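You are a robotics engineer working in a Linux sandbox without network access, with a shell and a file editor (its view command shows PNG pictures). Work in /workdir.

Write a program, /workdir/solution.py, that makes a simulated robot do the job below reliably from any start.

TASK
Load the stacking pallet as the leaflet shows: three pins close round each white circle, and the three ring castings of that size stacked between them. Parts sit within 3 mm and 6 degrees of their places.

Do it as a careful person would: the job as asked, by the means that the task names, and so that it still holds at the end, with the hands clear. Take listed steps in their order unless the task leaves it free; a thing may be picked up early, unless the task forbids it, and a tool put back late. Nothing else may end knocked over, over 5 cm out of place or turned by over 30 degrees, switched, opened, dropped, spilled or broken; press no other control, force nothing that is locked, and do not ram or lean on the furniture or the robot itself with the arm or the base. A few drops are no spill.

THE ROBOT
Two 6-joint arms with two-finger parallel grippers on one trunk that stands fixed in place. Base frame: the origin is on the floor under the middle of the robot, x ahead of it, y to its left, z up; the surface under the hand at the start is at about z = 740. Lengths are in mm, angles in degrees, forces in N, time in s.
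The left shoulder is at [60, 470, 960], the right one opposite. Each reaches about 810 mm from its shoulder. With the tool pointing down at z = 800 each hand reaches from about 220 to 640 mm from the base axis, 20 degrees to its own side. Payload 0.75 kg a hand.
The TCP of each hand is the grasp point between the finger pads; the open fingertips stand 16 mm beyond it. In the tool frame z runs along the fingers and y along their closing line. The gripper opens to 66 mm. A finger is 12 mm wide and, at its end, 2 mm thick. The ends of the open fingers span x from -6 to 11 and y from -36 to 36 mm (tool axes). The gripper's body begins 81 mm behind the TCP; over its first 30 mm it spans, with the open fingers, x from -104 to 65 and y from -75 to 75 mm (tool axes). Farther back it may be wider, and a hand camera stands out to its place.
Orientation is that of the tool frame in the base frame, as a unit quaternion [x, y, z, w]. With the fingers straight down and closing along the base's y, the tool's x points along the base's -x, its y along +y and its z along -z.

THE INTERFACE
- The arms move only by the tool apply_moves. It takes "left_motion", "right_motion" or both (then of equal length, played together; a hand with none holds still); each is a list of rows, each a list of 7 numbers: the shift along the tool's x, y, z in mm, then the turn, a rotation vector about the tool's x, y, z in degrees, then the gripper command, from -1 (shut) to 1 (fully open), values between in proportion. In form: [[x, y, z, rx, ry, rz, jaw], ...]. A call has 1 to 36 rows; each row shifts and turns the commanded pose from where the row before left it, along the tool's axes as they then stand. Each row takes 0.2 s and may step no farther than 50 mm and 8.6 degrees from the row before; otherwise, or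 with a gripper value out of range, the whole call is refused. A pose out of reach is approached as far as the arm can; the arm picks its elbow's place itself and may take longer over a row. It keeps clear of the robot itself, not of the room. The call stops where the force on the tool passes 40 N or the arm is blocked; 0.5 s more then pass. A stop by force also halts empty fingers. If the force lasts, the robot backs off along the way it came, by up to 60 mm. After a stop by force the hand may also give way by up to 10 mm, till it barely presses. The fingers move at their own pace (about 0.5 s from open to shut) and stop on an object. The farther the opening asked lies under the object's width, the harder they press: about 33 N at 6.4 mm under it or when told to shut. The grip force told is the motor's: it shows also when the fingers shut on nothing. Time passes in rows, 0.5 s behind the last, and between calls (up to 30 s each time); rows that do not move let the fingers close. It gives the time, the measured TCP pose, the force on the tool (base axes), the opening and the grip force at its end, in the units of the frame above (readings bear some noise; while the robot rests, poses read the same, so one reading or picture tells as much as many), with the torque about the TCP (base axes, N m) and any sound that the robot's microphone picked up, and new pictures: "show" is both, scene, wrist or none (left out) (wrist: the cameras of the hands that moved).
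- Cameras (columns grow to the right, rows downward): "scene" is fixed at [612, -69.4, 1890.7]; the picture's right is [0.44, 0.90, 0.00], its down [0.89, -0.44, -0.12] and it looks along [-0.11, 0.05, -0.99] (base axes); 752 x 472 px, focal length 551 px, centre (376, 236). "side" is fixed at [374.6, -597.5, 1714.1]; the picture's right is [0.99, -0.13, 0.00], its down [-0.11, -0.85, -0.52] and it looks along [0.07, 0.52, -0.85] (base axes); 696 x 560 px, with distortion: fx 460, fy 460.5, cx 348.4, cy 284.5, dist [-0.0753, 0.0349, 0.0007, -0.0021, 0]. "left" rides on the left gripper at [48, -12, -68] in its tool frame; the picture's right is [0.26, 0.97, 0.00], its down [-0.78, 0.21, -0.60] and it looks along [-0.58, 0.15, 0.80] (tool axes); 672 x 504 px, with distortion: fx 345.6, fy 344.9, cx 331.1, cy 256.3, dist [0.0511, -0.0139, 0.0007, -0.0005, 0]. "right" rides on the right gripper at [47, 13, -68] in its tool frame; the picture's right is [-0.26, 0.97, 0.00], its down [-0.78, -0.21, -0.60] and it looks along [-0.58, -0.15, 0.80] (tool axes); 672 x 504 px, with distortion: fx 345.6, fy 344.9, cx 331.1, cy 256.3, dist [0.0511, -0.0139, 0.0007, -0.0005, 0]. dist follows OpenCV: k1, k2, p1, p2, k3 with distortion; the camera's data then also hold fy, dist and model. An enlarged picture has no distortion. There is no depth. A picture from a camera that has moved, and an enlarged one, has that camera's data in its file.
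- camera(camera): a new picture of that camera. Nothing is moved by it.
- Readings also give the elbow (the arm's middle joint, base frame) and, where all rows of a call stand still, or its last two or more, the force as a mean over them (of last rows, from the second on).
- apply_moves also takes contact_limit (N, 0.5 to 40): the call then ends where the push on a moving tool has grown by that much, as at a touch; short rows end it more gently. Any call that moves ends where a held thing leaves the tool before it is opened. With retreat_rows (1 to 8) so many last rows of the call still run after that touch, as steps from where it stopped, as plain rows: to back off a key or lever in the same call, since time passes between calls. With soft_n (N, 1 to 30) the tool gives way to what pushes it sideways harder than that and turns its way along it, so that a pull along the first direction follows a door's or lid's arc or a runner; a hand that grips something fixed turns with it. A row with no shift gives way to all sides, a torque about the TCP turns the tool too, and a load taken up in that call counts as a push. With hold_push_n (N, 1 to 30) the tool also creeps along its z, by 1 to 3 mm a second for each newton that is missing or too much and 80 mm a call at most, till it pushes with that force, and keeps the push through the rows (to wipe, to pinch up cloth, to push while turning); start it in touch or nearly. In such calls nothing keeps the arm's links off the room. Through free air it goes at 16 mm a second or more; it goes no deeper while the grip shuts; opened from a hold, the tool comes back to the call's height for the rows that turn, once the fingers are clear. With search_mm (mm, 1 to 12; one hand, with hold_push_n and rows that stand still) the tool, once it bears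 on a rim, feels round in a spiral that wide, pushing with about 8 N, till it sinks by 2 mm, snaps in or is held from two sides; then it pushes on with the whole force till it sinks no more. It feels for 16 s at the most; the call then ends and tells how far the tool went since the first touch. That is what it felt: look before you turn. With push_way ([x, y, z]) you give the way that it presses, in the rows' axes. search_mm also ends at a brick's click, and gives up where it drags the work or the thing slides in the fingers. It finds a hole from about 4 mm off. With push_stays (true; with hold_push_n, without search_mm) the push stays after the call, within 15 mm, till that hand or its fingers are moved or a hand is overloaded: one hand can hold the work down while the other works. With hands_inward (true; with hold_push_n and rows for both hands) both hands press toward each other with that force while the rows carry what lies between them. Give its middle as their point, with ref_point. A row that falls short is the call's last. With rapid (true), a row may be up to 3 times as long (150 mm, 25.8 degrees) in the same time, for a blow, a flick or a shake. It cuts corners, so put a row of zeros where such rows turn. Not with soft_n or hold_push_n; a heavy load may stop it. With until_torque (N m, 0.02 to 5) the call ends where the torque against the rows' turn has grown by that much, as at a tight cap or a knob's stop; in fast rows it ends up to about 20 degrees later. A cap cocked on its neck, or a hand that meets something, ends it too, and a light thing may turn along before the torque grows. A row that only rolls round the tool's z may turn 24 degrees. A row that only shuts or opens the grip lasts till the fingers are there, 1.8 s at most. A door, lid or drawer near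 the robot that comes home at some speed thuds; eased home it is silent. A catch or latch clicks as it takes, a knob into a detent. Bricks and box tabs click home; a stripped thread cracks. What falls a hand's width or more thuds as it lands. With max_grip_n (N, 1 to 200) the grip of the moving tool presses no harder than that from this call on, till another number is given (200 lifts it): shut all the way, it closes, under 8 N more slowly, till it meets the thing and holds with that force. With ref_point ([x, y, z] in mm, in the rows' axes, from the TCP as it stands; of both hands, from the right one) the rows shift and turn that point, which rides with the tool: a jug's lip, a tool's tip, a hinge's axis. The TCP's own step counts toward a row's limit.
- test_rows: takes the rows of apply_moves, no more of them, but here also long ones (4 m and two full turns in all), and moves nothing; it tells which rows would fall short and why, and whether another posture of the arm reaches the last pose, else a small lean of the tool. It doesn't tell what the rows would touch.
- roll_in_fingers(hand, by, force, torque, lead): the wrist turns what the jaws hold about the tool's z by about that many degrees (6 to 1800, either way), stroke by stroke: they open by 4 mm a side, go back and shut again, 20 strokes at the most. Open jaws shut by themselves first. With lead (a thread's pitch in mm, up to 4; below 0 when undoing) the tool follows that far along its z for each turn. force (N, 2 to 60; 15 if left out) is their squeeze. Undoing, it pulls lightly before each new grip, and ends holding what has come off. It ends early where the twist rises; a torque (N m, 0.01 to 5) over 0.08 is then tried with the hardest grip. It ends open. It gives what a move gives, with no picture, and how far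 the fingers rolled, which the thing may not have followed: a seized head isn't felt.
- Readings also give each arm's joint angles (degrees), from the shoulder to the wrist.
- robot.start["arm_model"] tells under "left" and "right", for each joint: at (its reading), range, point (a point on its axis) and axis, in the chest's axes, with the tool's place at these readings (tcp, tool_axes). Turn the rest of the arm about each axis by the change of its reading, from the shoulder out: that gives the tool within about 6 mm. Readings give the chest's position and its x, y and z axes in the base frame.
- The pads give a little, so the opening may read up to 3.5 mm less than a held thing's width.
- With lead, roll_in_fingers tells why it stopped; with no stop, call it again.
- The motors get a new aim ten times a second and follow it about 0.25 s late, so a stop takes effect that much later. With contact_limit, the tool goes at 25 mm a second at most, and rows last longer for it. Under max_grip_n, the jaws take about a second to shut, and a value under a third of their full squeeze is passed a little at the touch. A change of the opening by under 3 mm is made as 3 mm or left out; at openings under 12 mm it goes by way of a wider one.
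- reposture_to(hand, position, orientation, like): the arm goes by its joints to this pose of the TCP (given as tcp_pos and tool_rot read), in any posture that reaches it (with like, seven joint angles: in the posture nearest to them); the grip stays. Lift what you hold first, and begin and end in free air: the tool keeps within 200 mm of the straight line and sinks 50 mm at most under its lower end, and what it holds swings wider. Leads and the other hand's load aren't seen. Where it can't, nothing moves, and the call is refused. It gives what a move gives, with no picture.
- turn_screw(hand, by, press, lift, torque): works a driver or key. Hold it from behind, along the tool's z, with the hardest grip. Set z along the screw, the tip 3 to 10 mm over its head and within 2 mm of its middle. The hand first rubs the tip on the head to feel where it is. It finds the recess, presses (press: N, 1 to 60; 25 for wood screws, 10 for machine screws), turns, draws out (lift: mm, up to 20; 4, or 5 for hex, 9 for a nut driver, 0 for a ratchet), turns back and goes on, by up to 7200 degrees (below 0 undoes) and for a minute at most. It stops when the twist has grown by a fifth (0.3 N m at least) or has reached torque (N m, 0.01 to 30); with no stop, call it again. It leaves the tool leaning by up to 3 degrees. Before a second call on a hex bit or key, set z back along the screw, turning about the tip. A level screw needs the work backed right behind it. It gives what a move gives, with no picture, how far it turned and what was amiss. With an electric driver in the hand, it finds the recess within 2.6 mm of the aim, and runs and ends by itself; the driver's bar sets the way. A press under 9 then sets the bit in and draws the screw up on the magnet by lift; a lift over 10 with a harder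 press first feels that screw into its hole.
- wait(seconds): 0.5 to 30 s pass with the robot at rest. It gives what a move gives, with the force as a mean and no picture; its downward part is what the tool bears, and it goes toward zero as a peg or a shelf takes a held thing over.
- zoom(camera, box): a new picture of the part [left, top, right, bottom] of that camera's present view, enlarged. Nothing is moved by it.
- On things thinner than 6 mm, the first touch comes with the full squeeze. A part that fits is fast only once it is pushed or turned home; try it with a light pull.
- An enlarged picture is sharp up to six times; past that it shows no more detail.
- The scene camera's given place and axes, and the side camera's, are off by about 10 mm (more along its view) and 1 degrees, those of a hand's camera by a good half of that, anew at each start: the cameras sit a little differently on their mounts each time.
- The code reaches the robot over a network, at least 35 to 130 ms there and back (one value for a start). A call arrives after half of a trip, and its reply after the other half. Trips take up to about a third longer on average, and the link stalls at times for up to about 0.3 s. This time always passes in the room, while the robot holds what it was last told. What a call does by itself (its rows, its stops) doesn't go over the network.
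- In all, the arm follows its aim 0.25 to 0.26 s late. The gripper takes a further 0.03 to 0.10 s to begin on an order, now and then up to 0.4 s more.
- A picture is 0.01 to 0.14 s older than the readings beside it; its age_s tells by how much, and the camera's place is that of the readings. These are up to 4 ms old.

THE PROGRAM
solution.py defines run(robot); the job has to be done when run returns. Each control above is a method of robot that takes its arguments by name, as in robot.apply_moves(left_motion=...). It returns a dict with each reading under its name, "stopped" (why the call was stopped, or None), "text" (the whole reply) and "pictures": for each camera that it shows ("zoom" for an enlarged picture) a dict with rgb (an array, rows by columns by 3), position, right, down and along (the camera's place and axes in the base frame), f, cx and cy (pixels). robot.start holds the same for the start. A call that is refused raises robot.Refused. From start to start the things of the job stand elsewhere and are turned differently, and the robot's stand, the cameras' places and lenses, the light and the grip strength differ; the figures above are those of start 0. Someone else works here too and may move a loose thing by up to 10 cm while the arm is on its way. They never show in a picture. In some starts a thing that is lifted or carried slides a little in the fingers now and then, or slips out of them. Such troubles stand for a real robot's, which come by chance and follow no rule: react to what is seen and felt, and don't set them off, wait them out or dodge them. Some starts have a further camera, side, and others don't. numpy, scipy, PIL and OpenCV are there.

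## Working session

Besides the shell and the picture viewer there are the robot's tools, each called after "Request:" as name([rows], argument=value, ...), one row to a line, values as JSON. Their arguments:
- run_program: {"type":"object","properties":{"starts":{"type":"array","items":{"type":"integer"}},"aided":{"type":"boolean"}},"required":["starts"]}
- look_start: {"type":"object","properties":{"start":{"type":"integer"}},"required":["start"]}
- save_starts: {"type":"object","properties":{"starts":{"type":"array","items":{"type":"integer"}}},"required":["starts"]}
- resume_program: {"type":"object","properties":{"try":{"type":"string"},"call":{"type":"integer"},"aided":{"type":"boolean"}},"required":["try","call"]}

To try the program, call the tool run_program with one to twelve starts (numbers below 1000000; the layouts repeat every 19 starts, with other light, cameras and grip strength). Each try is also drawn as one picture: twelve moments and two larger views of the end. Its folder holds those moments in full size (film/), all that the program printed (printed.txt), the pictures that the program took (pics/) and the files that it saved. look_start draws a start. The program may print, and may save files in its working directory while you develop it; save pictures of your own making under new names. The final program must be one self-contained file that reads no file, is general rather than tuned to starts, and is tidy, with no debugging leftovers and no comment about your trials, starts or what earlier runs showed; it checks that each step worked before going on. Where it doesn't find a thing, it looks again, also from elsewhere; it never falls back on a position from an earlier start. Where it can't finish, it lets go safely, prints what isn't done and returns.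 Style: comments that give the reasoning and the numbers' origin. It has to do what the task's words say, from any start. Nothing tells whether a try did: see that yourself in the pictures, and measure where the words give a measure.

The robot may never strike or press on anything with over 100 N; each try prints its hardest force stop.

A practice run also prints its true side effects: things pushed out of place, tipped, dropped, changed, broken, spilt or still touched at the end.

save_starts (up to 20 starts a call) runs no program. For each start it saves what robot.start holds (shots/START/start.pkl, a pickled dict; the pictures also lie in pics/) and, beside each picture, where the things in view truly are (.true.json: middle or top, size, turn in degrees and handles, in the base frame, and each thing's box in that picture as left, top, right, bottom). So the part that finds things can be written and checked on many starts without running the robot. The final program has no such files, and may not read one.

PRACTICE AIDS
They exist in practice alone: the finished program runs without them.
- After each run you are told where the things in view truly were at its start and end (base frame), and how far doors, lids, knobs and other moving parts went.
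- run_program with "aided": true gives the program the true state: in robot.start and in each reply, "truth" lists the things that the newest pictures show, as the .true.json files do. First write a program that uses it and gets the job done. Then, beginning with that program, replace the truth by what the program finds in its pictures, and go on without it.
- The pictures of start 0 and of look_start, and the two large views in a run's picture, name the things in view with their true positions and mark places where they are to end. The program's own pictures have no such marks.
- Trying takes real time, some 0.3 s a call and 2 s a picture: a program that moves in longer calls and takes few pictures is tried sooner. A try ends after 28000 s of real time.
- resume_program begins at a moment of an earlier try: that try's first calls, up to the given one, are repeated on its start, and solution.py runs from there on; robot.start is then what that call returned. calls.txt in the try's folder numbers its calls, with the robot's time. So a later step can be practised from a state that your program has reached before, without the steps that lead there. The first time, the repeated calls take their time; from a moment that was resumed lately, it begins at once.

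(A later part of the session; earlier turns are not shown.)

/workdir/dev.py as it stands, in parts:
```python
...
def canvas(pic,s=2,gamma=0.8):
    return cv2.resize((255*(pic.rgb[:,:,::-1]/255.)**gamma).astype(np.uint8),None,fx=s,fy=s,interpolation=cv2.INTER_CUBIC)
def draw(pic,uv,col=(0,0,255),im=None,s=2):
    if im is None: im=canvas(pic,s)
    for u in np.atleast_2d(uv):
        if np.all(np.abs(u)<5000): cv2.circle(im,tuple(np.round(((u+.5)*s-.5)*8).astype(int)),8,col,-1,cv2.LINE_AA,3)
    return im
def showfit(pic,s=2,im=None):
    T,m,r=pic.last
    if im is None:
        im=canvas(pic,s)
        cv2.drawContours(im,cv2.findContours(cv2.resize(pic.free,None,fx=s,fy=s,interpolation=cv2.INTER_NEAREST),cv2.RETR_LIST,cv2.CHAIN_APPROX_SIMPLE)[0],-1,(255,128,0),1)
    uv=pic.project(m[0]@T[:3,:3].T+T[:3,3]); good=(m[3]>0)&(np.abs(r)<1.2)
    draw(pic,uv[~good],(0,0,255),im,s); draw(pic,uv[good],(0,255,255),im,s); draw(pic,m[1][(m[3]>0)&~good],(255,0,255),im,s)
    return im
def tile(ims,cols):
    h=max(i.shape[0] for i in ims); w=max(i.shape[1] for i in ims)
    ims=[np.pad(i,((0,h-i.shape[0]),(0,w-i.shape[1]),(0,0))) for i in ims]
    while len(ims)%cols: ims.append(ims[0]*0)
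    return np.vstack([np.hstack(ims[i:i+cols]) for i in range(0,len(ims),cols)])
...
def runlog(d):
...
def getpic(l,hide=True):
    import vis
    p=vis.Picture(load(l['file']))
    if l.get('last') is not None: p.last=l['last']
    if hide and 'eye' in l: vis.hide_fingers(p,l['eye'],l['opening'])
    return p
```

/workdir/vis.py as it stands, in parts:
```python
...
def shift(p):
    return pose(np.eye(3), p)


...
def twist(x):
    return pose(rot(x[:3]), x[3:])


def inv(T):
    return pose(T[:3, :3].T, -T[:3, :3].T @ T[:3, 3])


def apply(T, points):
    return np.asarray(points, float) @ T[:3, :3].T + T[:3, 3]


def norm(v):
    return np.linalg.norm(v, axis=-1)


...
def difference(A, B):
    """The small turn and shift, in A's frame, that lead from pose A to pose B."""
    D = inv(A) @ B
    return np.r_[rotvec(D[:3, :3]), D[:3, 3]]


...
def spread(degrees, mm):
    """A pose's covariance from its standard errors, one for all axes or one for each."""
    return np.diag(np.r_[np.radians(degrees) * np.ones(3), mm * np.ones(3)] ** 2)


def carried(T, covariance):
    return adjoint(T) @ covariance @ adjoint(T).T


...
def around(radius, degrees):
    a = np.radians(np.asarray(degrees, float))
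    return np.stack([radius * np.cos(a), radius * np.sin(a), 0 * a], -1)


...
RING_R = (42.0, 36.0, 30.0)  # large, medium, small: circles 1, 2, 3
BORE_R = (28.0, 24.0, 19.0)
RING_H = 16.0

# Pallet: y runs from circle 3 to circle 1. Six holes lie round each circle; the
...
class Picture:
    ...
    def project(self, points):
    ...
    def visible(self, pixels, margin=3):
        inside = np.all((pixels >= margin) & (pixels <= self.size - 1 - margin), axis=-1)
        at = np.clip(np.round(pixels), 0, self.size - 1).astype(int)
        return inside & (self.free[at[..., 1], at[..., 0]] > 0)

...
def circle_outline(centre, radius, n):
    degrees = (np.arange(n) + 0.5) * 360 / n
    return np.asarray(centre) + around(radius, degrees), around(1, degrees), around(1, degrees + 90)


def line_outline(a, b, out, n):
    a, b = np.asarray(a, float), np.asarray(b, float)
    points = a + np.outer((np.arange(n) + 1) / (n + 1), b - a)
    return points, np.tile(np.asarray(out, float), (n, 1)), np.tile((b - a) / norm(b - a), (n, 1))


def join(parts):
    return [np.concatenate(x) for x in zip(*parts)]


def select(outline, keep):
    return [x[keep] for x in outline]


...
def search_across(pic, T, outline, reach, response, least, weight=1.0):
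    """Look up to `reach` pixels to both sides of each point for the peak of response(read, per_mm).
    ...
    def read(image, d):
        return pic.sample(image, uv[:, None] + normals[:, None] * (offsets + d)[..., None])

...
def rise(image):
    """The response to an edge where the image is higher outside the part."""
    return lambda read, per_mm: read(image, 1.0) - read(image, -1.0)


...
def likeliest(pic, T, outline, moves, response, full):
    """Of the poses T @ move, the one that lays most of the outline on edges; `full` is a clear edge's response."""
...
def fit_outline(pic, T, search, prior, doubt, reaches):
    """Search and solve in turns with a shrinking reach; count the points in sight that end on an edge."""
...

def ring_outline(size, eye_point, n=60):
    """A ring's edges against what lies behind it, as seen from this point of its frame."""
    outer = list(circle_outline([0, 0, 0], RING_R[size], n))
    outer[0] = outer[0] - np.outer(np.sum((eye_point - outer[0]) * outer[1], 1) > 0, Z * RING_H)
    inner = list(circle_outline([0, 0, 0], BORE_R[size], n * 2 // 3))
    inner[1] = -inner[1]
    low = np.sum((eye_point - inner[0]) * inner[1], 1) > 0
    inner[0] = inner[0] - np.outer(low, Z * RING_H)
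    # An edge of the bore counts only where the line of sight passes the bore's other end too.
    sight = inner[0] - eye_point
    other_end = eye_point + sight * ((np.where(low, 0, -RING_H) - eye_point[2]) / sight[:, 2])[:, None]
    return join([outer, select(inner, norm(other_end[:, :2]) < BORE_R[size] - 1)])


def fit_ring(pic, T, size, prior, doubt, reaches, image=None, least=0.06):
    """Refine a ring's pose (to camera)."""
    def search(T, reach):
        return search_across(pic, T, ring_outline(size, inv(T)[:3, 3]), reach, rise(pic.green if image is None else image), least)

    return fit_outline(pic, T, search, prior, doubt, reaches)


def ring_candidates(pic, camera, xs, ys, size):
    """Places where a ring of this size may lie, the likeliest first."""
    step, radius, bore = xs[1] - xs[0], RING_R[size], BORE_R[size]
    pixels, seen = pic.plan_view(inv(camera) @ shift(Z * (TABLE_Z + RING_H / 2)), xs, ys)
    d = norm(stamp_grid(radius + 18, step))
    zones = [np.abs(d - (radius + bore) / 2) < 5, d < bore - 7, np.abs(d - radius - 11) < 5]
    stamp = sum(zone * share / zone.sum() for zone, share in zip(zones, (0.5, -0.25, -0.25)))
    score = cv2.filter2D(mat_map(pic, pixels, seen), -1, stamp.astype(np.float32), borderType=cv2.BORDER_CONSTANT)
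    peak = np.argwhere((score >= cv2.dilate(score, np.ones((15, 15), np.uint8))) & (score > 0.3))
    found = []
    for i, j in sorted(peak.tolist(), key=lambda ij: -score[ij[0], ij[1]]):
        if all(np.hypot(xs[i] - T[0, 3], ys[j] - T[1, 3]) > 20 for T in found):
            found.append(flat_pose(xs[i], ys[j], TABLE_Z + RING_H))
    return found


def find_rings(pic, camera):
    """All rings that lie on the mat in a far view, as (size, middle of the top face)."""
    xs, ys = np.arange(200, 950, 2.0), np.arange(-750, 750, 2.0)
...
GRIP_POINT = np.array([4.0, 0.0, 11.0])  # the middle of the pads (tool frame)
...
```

```bash
cd /workdir && grep -h "==" runs/014_start0/printed.txt runs/014_start1/printed.txt | cut -c1-190; head -14 runs/014_start1/printed.txt
```

```text
== plain (0, 0) IN [-0.  -0.3  3.6] [ 0.5 -0.5 -7.4] [  1.7  -0.3 -16. ] F [-3.1 -2.4  4.4] 7 s
== plain (0, 0) MISS [0.4 0.9 4.8] [ 2.3  1.  -1.7] F [-2.3 -2.2  6.3] 4 s
== plain (0, 0) IN [-0.5 -0.3  3.6] [ 1.3 -0.2 -3.4] [  1.4  -0.2 -16.4] F [-2.9 -4.2  1.3] 6 s
== plain (0, 0) IN [-0.3  0.7  6.4] [ 0.9 -0.1 -8.3] [  2.2  -0.4 -17.1] F [-2.7 -1.7  5.5] 6 s
== plain (0, 0) IN [ 0.3 -0.1  4.5] [ 1.1 -0.5 -5.4] [  1.5   0.  -16.5] F [-2.  -2.1  4.6] 6 s
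== servo (2.5, 0) IN [ 3.3 -0.1  4.1] [ 6.7  0.2 -0.9] [ 1.3 -0.2 -5. ] [  1.7   0.3 -16.7] F [-7.9 -8.   3.1] 8 s
== servo (0, 2.5) IN [0.  2.4 2.7] [ 0.3  3.2 -0.8] [ 1.1  0.9 -0.9] [ 0.8 -0.8 -2.4] [ 0.7 -0.2 -3.1] [  0.9   0.3 -16.7] F [-3.2 -4.4  0.8] 12 s
== servo (-2.5, 0) IN [-2.  -0.7  6.3] [ 0.1  0.4 -2. ] [ 0.1 -0.2 -2.1] [ 0.1 -0.2 -2.2] [ 0.9  0.3 -3.2] [  1.7  -0.1 -15.5] F [-3.1 -3.6  1.9] 10 s
== servo (0, -2.5) IN [ 0.6 -2.8  6.7] [ 2.4 -0.2 -2.9] [  3.2   0.1 -16.7] F [-8.5 -8.9  5.9] 7 s
== spiral (2.5, 0) IN [ 2.6 -1.   4. ] [ 3.6 -0.6 -1.2] [-0.2 -0.  -6.8] [ -0.2  -0.1 -14.9] F [-5.3 -4.8  2.4] 13 s
== spiral (0, 2.5) IN [0.8 1.7 3.6] [ 0.9 -0.1 -3.1] [  0.5  -0.5 -16.8] F [0.3 0.5 3.8] 8 s
== spiral (-2.5, 0) IN [-2.7  0.8  5.5] [ 0.5  0.2 -4.7] [  0.6  -0.2 -16.7] F [-4.7 -2.9  3.9] 7 s
== spiral (0, -2.5) IN [ 0.6 -3.3  3.2] [ 2.3 -1.  -1.6] [-2.6 -0.4 -7.8] [ -1.1  -0.  -15. ] F [-1.3 -0.5  3.1] 14 s
== nudge (2.5, 0) IN [ 1.9 -0.4  5.1] [ 4.5 -0.  -1.6] [ 1.9  0.1 -6.2] [  2.4  -0.  -16.6] F [-5.8 -5.6  4.2] 9 s
== nudge (0, 2.5) IN [1.1 3.4 5.4] [ 1.9  3.8 -0.9] [ 0.8 -0.4 -3.4] [  1.   -0.  -16.8] F [-9.  -7.8  2.3] 10 s
== nudge (-2.5, 0) IN [-3.3 -0.1  3.7] [-0.9  1.7 -1. ] [ 0.7  0.3 -4.2] [  0.6   0.  -16.7] F [-4.9 -5.7  2.5] 9 s
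== nudge (0, -2.5) IN [ 0.5 -4.4  3.7] [ 1.8 -2.9 -1. ] [ 0.6 -0.1 -2.8] [  0.5   0.3 -17. ] F [-6.3 -6.6  5.2] 10 s
== plain (0, 0) IN [-0.1 -0.6  2. ] [ 0.6  0.  -4.1] [  0.8   0.1 -16.4] F [-3.7 -2.8  3.7] 8 s
== plain (0, 0) IN [-2.5  0.7  0.4] [ 0.7 -0.4 -6.1] [  1.7  -0.1 -16.3] F [-2.2 -2.6  5.4] 7 s
== plain (0, 0) MISS [0.4 0.2 4.2] [ 2.5 -0.6 -1.7] F [-2.4 -1.8  4.4] 4 s
== plain (0, 0) IN [-0.7 -0.2  3.5] [ 1.7 -0.6 -2.7] [  1.   -0.5 -16.7] F [-7.4 -5.8  4.8] 8 s
== plain (0, 0) IN [1.1 0.4 5.7] [ 0.7 -0.4 -4.4] [  0.8  -0.4 -16.7] F [-6.6 -5.8  3.5] 7 s
== servo (2.5, 0) IN [ 2.9 -0.6  8.3] [ 5.  -0.1 -1.2] [ 5.1  0.  -1.1] [ 0.1 -0.3 -5.4] [  0.9  -0.3 -17.2] F [-7.9 -8.6  3.3] 9 s
== servo (0, 2.5) IN [0.3 2.3 7.4] [ 0.9 -0.1 -6.9] [  0.9  -0.1 -17. ] F [-4.9 -5.4  6.3] 5 s
== servo (-2.5, 0) IN [-3.1  0.6  4.7] [-0.7  0.4 -1.9] [-0.7  0.3 -2. ] [-0.4  0.1 -2.3] [ 0.2 -0.2 -3.1] [  1.4  -0.3 -14.1] F [-2.2 -2.7  3.2] 11 s
== servo (0, -2.5) IN [ 0.  -2.7  3.5] [ 1.  -3.9 -1.2] [ 1.7 -3.2 -0.8] [ 0.8 -0.2 -3. ] [  1.4  -0.4 -17.1] F [-8.4 -8.   2.2] 9 s
== spiral (2.5, 0) IN [ 1.2 -2.5  3.1] [ 3.3 -0.7 -2.4] [-1.8 -0.4 -9.2] [ -1.   -0.6 -17.1] F [-0.4  0.4  5.2] 14 s
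== spiral (0, 2.5) IN [0.7 2.5 7.7] [ 2.3  2.2 -1.4] [-2.3 -0.3 -6.9] [ -1.3  -0.9 -16.5] F [0.2 1.  2.1] 13 s
== spiral (-2.5, 0) IN [-2.3 -0.5  3.5] [ 0.  -0.7 -3. ] [  0.8  -0.4 -17.2] F [-3.  -2.2  1.9] 7 s
== spiral (0, -2.5) IN [-0.5 -3.7  3.3] [ 1.4 -4.4 -1. ] [-0.6 -0.3 -6.6] [  0.8  -0.2 -14.8] F [-6.9 -6.1  0.9] 14 s
== nudge (2.5, 0) IN [3.5 0.1 9.5] [ 5.8  1.1 -1.3] [ 0.8 -0.5 -8.1] [  1.1  -0.9 -17.3] F [-9.6 -9.7  4.2] 7 s
== nudge (0, 2.5) IN [-0.7  2.3  4.6] [ 1.7  3.4 -1.6] [ 2.4  3.  -1.6] [ 1.3  0.1 -2.4] [ 0.8 -0.7 -2.3] [ 1.2 -1.1 -2.7] [  4.2  -0.7 -13.8] F [-5.9 -6.2  0.1] 14 s
== nudge (-2.5, 0) IN [-2.8 -0.6  4.1] [-1.   1.8 -1.5] [ 2.6  1.6 -2.1] [ 0.2  0.4 -2.7] [  1.5  -0.5 -14.6] F [-4.2 -4.7  1.4] 11 s
== nudge (0, -2.5) IN [-1.3 -3.5  4.8] [ 3.6 -3.3 -1. ] [ 1.2  2.1 -1.1] [ 2.9  0.4 -1.8] [ 1.9 -0.3 -2. ] [ 1.  -0.9 -4.2] [  1.5  -0.4 -17. ] F [-8.2 -7.   3.1] 15 s
first right 0.97 322 0.8
pick pin Site(kind='block', at=2) right tilt 24 Stance(cost=np.float64(0.08236855031032601), heading=np.float64(-0.353729960980226), drop=np.float64(0.0))
  block 69 1.0 [ 0.   0.  -0.8] [2.3 0.2 0. ]
  block 61 1.0 [-0.  0. -0.] [ 0. -0. -0.]
  closed 12.7 33.5 [-0.   0.1  0.1] [2.3 2.5 1.2]
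  lifted 12.7 [-1.2 -0.4 -4.9]
  held 39 0.83 [ 0.2 -0.8  0.1] [-0.  -0.4 -0.2]
  held 42 0.89 [-0.1  0.1  0. ] [ 0.  -0.  -0.2]
  pallet True 373 0.81 [-0.  -0.1 -0.1] [0.4 0.5 0.1]
  held 39 0.83 [ 0.1  0.  -0. ] [ 0.1 -0.1 -0.1]
  pallet True 262 0.77 [-0.1  0.1  0. ] [-0.3 -0.3  0.2]
== plain (0, 0) IN [-0.1 -0.6  2. ] [ 0.6  0.  -4.1] [  0.8   0.1 -16.4] F [-3.7 -2.8  3.7] 8 s
  held 21 0.46 [ -0.2 -10.7   0. ] [-3.6  0.1  0.1]
  pallet True 191 0.8 [ 0.  -0.1  0. ] [ 0.  -0.2 -0.1]
```

```bash
cd /workdir && cat > t5.py <<'E'
from dev import *
import vis,sys
from vis import *
ims=[]
for d in sys.argv[1:]:
  L=runlog(d); n=0
  for l in L:
    if l['tag'] in('held','in') and l.get('file') and 'ring' in l.get('part',''):
        p=getpic(l); n+=1
        im=canvas(p,1)
        T=l['eye']@inv(l['hold'])
        uv=p.project(apply(T,ring_outline(1,inv(T)[:3,3])[0]))
        draw(p,uv[p.visible(uv)],(0,0,255),im,1)
        cv2.putText(im,l['tag']+l['file'][-14:],(5,20),0,.6,(0,255,255))
        ims.append(im[:400])
cv2.imwrite('v/a.png',tile([ims[k] for k in (0,1,2,3,4,6)],3))
E
python3 t5.py runs/008_start0
```

```text
Traceback (most recent call last):
  File "/workdir/t5.py", line 16, in <module>
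    cv2.imwrite('v/a.png',tile([ims[k] for k in (0,1,2,3,4,6)],3))
                                ~~~^^^
IndexError: list index out of range
```

View /workdir/v/a.png

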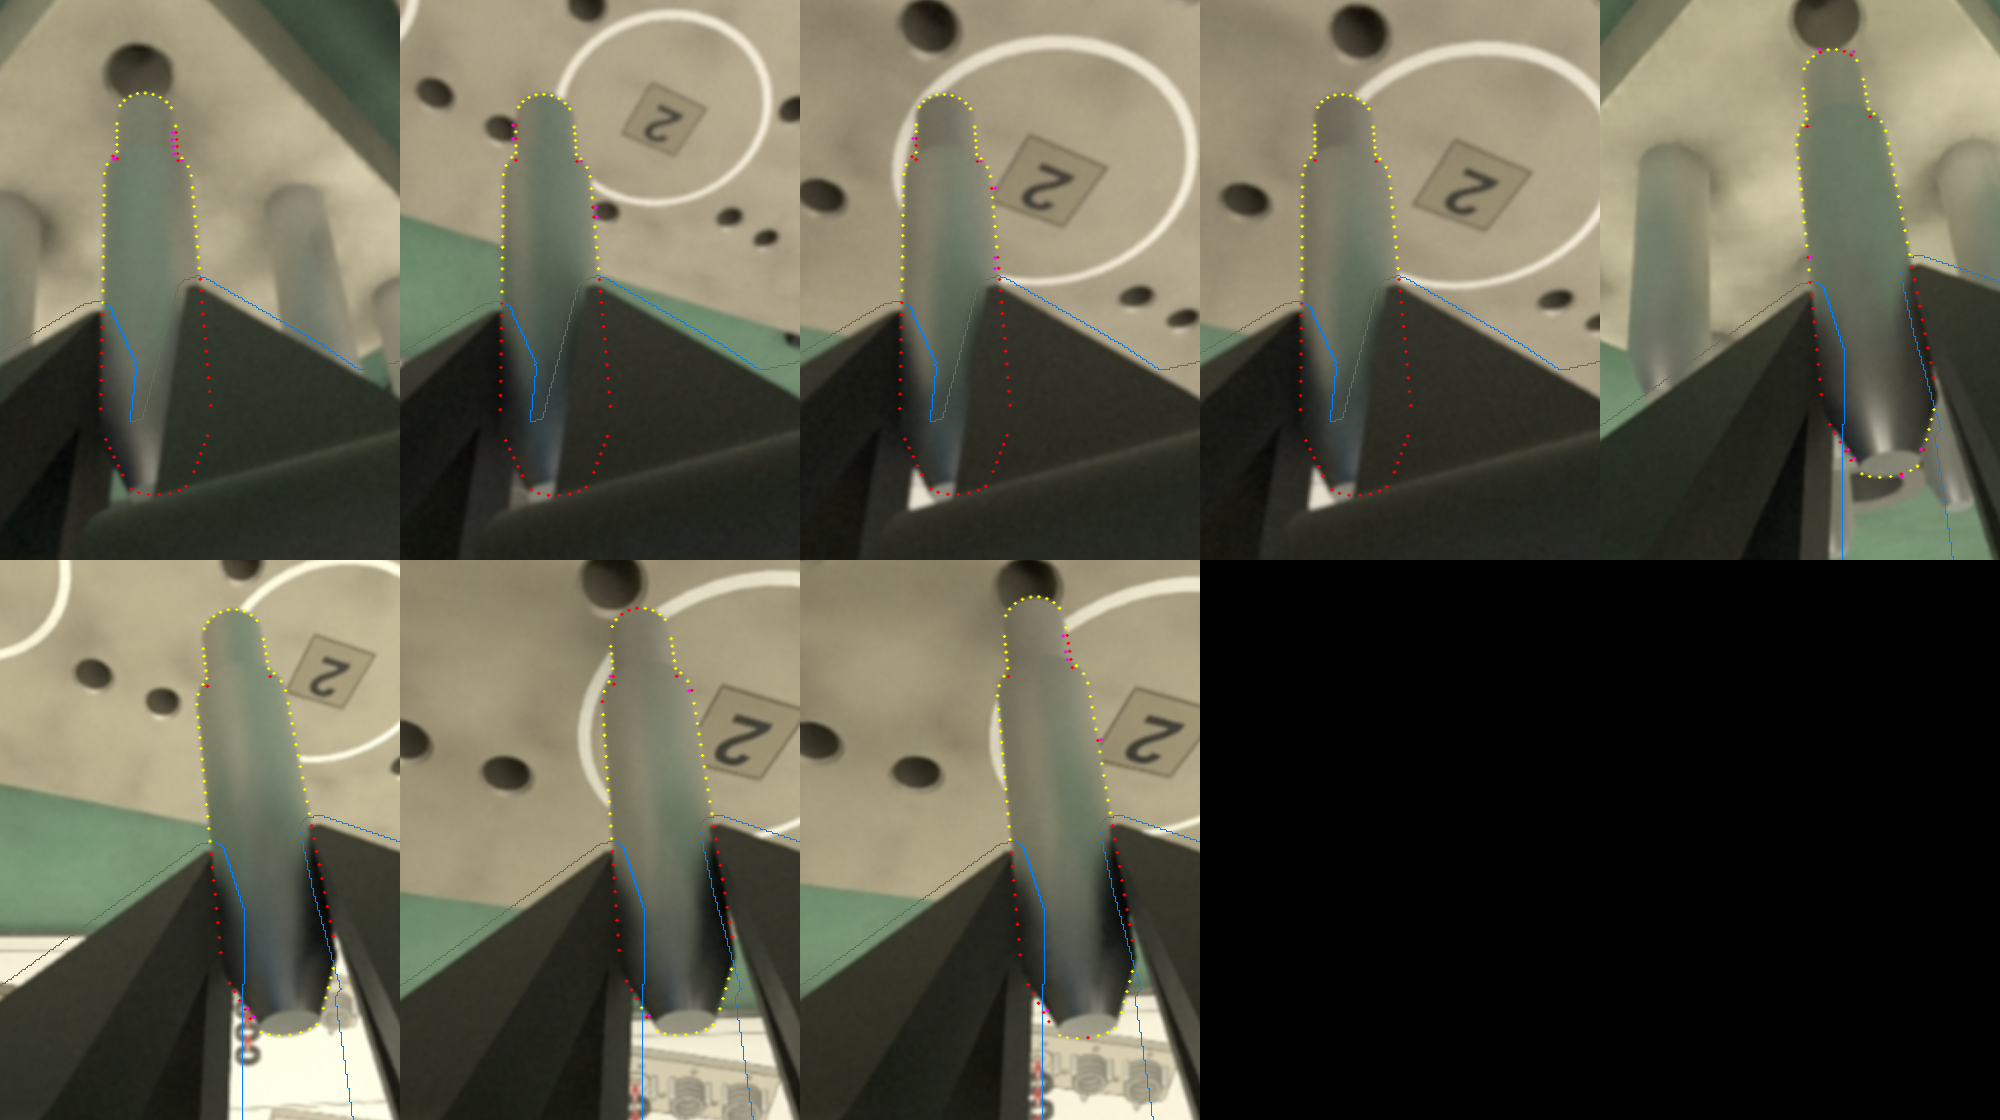

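```bash
cd /workdir && cat > t5.py <<'E'
from dev import *
import vis,sys
from vis import *
ims=[]
for d in sys.argv[1:]:
  L=runlog(d); n=0
  for l in L:
    if l.get('file') and 'ring' in (l.get('part') or '') and l['tag'] in ('held','pallet','in','grip'):
        p=getpic(l); n+=1
        im=canvas(p,1)
        T=l['eye']@inv(l['hold'])
        uv=p.project(apply(T,ring_outline(1,inv(T)[:3,3])[0]))
        draw(p,uv[p.visible(uv)],(0,0,255),im,1)
        cv2.putText(im,l['tag']+l['file'][-14:],(5,20),0,.6,(0,255,255))
        ims.append(im[:400]); print(l['tag'],end=' ')
cv2.imwrite('v/a.png',tile(ims[:3]+ims[-3:],3))
E
python3 t5.py runs/008_start0
```

```text
grip pallet pallet in grip pallet pallet in grip pallet pallet in 
```

View /workdir/v/a.png

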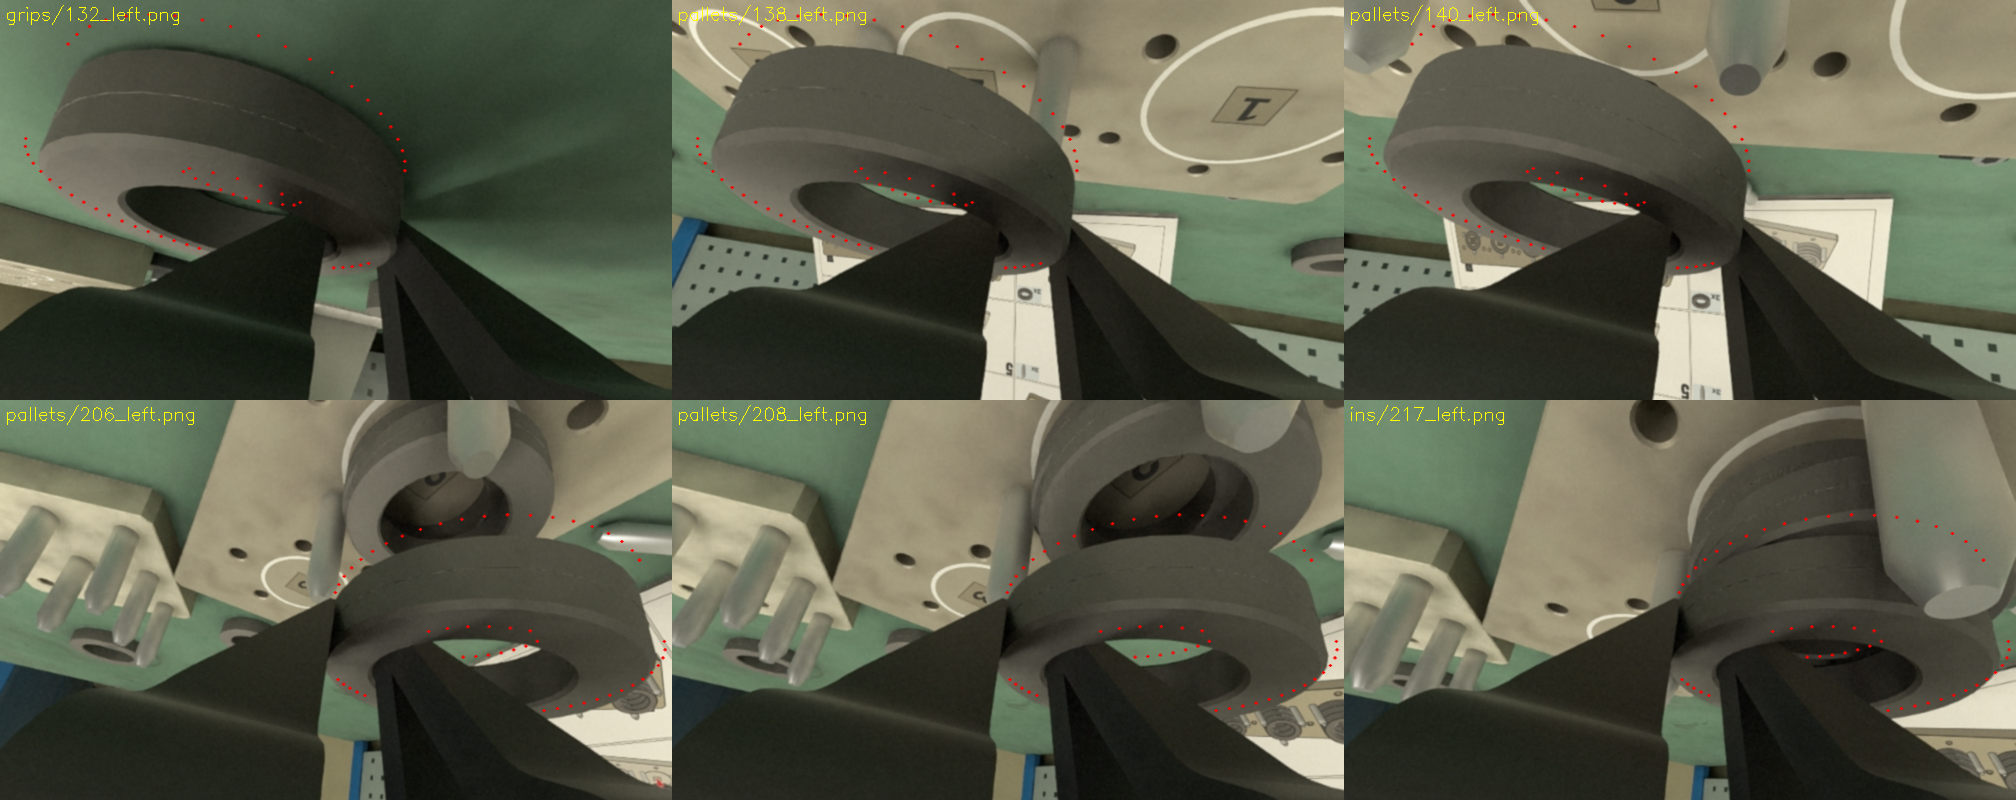

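```bash
cd /workdir && python3 - <<'E'
s=open('vis.py').read()
a=s.index("def ring_outline"); b=s.index("def ring_candidates")
s=s[:a]+'''def ring_outline(size, eye_point, n=60):
    """A ring's edges against what lies behind it, as seen from this point (above it) of its frame."""
    parts = []
    for radius, sign, count in ((RING_R[size], 1, n), (BORE_R[size], -1, n * 2 // 3)):
        radial, _, along = circle_outline([0, 0, 0], 1.0, count)
        # The wall's corners from the top down; the edge is the corner that reaches farthest out in the view.
        radii, heights = radius - sign * RING_CHAMFER * np.array([1, 0, 0, 1]), np.array([0, -RING_CHAMFER, RING_CHAMFER - RING_H, -RING_H])
        reach = sign * (radii - (radial @ eye_point)[:, None]) / np.maximum(eye_point[2] - heights, 1)
        corner = reach.argmax(1)
        points = radial * radii[corner, None] + np.outer(heights[corner], Z)
        # Out of the metal, square to the line of sight.
        out = np.cross(along, points - eye_point)
        out *= (np.sign(np.sum(out * (points - radial * (radius - 6 * sign) + Z * RING_H / 2), 1)) / norm(out))[:, None]
        keep = np.ones(count, bool)
        if sign < 0:
            # An edge of the bore counts only where the line of sight passes the bore's other end too.
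            sight = points - eye_point
            other_end = eye_point + sight * ((heights[np.where(corner > 1, 1, 2)] - eye_point[2]) / sight[:, 2])[:, None]
            keep = norm(other_end[:, :2]) < radius - 1
        parts.append(select([points, out, along], keep))
    distance = norm(eye_point[:2])
    if distance > 1.2 * RING_R[size]:
        bearing, spread_out = np.degrees([np.arctan2(eye_point[1], eye_point[0]), np.arccos(RING_R[size] / distance)])
        parts += [line_outline(out * RING_R[size] - Z, out * RING_R[size] + Z * (1 - RING_H), out, 4)
                  for out in around(1, [bearing - spread_out, bearing + spread_out])]
    return join(parts)


def fit_ring(pic, T, size, prior, doubt, reaches, on_mat=True):
    """Refine a ring's pose (to camera): against the green mat, or against anything."""
    response = rise(pic.green) if on_mat else ring_edge(pic)

    def search(T, reach):
        return search_across(pic, T, ring_outline(size, inv(T)[:3, 3]), reach, response, 0.06)

    return fit_outline(pic, T, search, prior, doubt, reaches)


def ring_edge(pic):
    """The response to the edge of a dark grey casting: what lies behind it is lighter, or greener."""
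    return lambda read, per_mm: np.maximum(rise(pic.light)(read, per_mm), 1.5 * rise(pic.green)(read, per_mm))


def find_held_ring(pic, eye, size, hold):
    """The pose (to camera) of the ring in the fingers. It may have slid, swung or tipped about the pads."""
    prior = eye @ inv(hold)
    pads = shift(apply(hold, GRIP_POINT))
    # Sliding along the pads and swinging about the vertical both move it along the fingers' heading.
    moves = np.array([pads @ shift([x, 0, z]) @ twist(np.radians([droop, pitch, 0, 0, 0, 0])) @ inv(pads)
                      for x in np.arange(-9, 9.1, 1.5) for z in np.arange(-7.5, 3.1, 1.5)
                      for droop in (-8, -4, 0, 4, 8) for pitch in (-5, 0, 5)])
    T = likeliest(pic, prior, ring_outline(size, inv(prior)[:3, 3]), moves, ring_edge(pic), 0.3)
    return fit_ring(pic, T, size, prior, carried(pads, spread(np.array([4, 4, 0.1]), np.array([5, 1.5, 3]))), (10, 5, 3, 2), False)


'''+s[b:]
s=s.replace("RING_H = 16.0\n","RING_H, RING_CHAMFER = 16.0, 1.5\n")
open('vis.py','w').write(s)
E
cat > t7.py <<'E'
from dev import *
import vis,sys
from vis import *
L=runlog('runs/008_start0')
L=[l for l in L if l.get('file') and 'ring' in (l.get('part') or '') and l['tag'] in ('held','pallet','in','grip')]
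for c,bore in ((0.01,24),(1,24),(2,24),(1.5,23),(1.5,22),(1.5,24)):
  vis.RING_CHAMFER=c; vis.BORE_R=(28,bore,19); ims=[]; print(c,bore); o=[]
  for l in L:
    p=getpic(l); t=time.time()
    f=find_held_ring(p,l['eye'],1,l['hold'])
    d=difference(l['eye']@inv(l['hold']),f.pose); T,m,r=p.last
    o.append([f.hits,f.share,np.median(abs(r[m[3]>0]))])
    if (c,bore)==(1.5,24): print(l['tag'],f.hits,round(f.share,2),np.degrees(d[:3]),d[3:],round(time.time()-t,2))
    ims.append(showfit(p,1)[:400])
  print(np.mean(o,0))
cv2.imwrite('v/a.png',tile(ims[:3]+ims[-3:],3))
E
python3 t7.py
```

```text
0.01 24
[31.5   0.55  0.33]
1 24
[40.    0.7   0.27]
2 24
[27.5   0.47  0.31]
1.5 23
[40.17  0.7   0.27]
1.5 22
[42.42  0.74  0.26]
1.5 24
grip 49 0.78 [-0.61 -0.52 -0.  ] [1.76 1.21 2.28] 0.05
pallet 47 0.73 [-0.31 -1.24  0.  ] [1.96 0.93 1.83] 0.05
pallet 44 0.7 [-0.24 -1.47  0.  ] [2.   0.91 1.75] 0.05
in 32 0.51 [-0.02 -1.26  0.  ] [1.68 0.64 1.81] 0.05
grip 46 0.78 [-0.27 -0.93  0.  ] [2.09 0.25 0.69] 0.05
pallet 39 0.65 [ 0.   -4.56  0.  ] [ 2.24  0.05 -0.92] 0.05
pallet 34 0.59 [ 0.6  -2.79  0.  ] [ 2.26  0.32 -0.57] 0.05
in 17 0.27 [ 8.38 -6.75  0.  ] [ 1.66 -1.24 -4.32] 0.05
grip 35 0.71 [ 1.26 -0.38 -0.  ] [ 1.58 -0.5   2.57] 0.06
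pallet 32 0.65 [ 0.43  1.02 -0.  ] [ 1.51 -0.66  2.71] 0.05
pallet 33 0.66 [ 0.4   1.14 -0.  ] [ 1.46 -0.77  2.67] 0.05
in 17 0.3 [5.34 2.94 0.  ] [ 0.51 -2.07  0.13] 0.05
[35.42  0.61  0.3 ]
```

View /workdir/v/a.png

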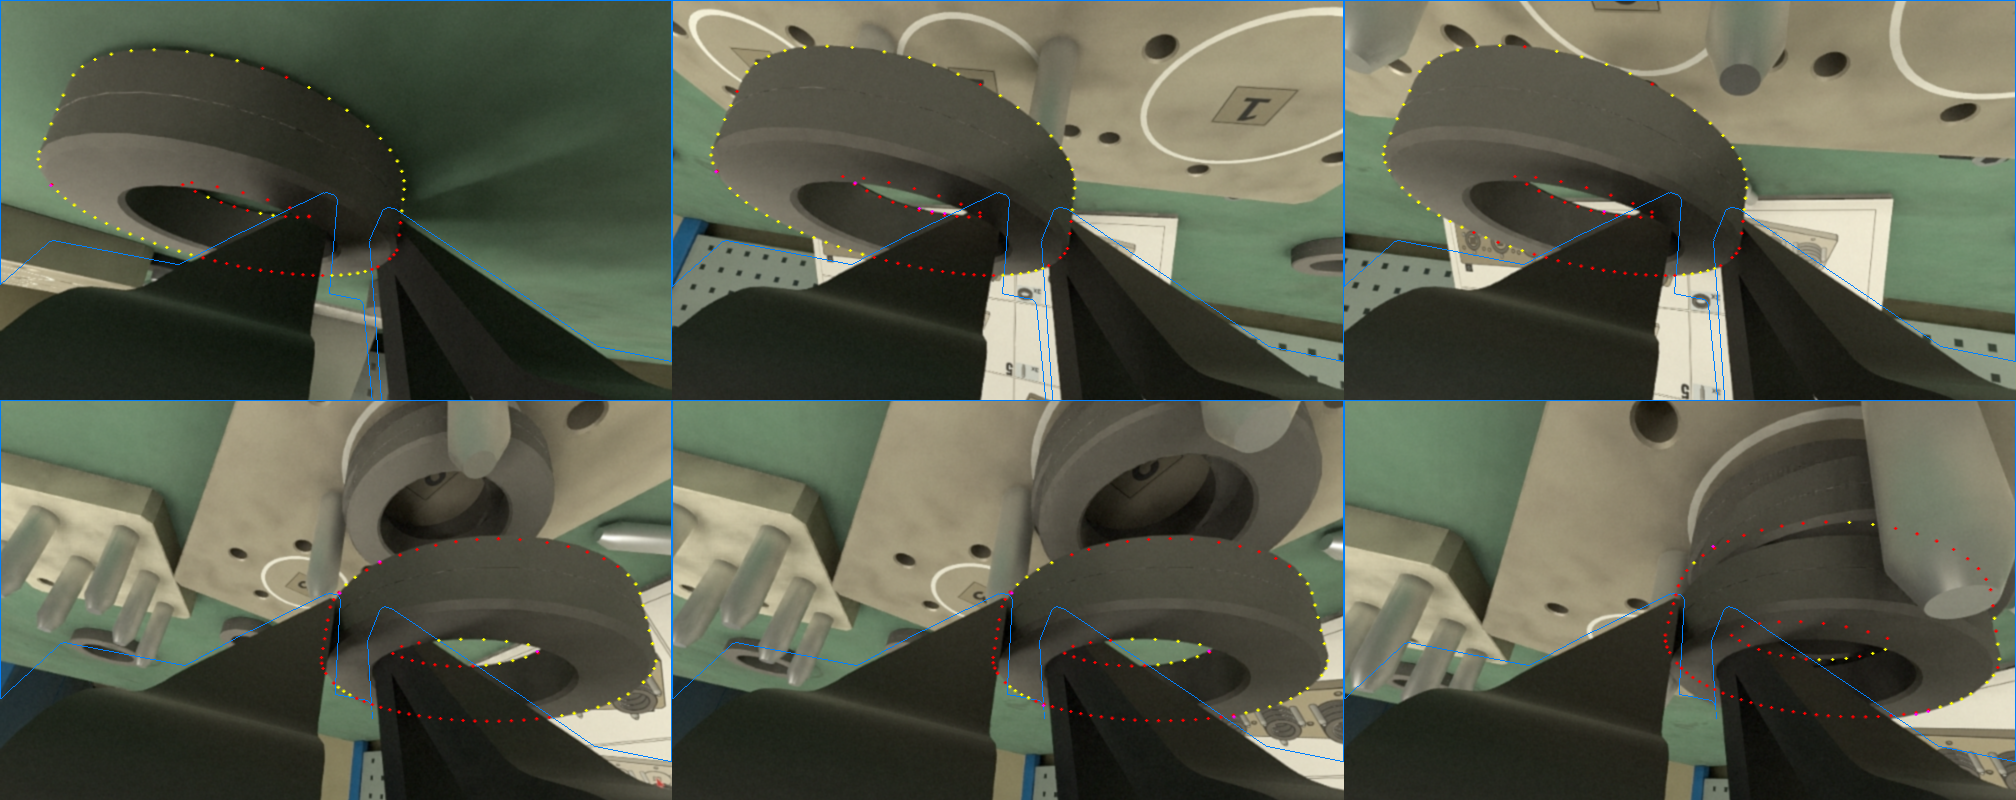

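```bash
cd /workdir && cat > t7.py <<'E'
from dev import *
import vis,sys
from vis import *
L=runlog('runs/008_start0')
L=[l for l in L if l.get('file') and 'ring' in (l.get('part') or '') and l['tag'] in ('held','pallet','grip')]
P=[getpic(l) for l in L]
for c in (0.8,1,1.25,1.5):
 for bore in (21.5,22,22.5,23):
  vis.RING_CHAMFER=c; vis.BORE_R=(28,bore,19); o=[]
  for l,p in zip(L,P):
    f=find_held_ring(p,l['eye'],1,l['hold'])
    d=difference(l['eye']@inv(l['hold']),f.pose); T,m,r=p.last
    o.append([f.hits,f.share,np.median(abs(r[m[3]>0])),*np.degrees(d[:2]),*d[3:]])
  print(c,bore,np.mean(o,0))
E
python3 t7.py
```

```text
0.8 21.5 [34.67  0.63  0.31  1.02 -1.86  2.61  0.34  0.67]
0.8 22 [36.78  0.65  0.32  0.5  -2.19  2.53  0.4   0.96]
0.8 22.5 [40.56  0.71  0.39  0.31 -1.91  2.59  0.33  0.92]
0.8 23 [44.44  0.79  0.35  0.5  -1.73  2.48  0.12  0.97]
1 21.5 [36.33  0.65  0.28  0.95 -1.79  2.43  0.33  0.78]
1 22 [41.44  0.73  0.34  0.33 -1.87  2.34  0.4   1.05]
1 22.5 [46.78  0.83  0.36  0.3  -1.75  2.37  0.28  1.08]
1 23 [48.22  0.84  0.24  0.4  -1.49  2.24  0.18  1.12]
1.25 21.5 [41.44  0.73  0.33  0.35 -2.1   2.1   0.38  1.19]
1.25 22 [47.78  0.84  0.32  0.29 -1.96  2.13  0.32  1.22]
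1.25 22.5 [50.11  0.88  0.24  0.26 -1.63  2.1   0.28  1.24]
1.25 23 [49.11  0.86  0.24  0.36 -1.34  1.94  0.15  1.3 ]
1.5 21.5 [46.56  0.82  0.36  0.28 -2.23  1.94  0.32  1.33]
1.5 22 [49.44  0.87  0.24  0.2  -1.88  1.9   0.29  1.33]
1.5 22.5 [49.33  0.86  0.26  0.22 -1.47  1.82  0.28  1.42]
1.5 23 [44.67  0.79  0.28  0.23 -1.16  1.8   0.25  1.45]
```

```bash
cd /workdir && sed -i 's/^RING_H, RING_CHAMFER = 16.0, 1.5/RING_H, RING_CHAMFER = 16.0, 1.35/; s/^BORE_R = (28.0, 24.0, 19.0)/BORE_R = (26.0, 22.3, 18.6)/' vis.py && python3 - <<'E'
from dev import *
ims=[cv2.imread(f'shots/{i}/pics/000_scene.png') for i in (3,7,11,16)]
ims[0]=cv2.imread('runs/014_start1/pics/007_scene.png')
ims=[cv2.resize(i,None,fx=1.3,fy=1.3,interpolation=cv2.INTER_CUBIC) for i in ims]
cv2.imwrite('v/a.png',tile(ims,2))
E
```

```text
(no output)
```

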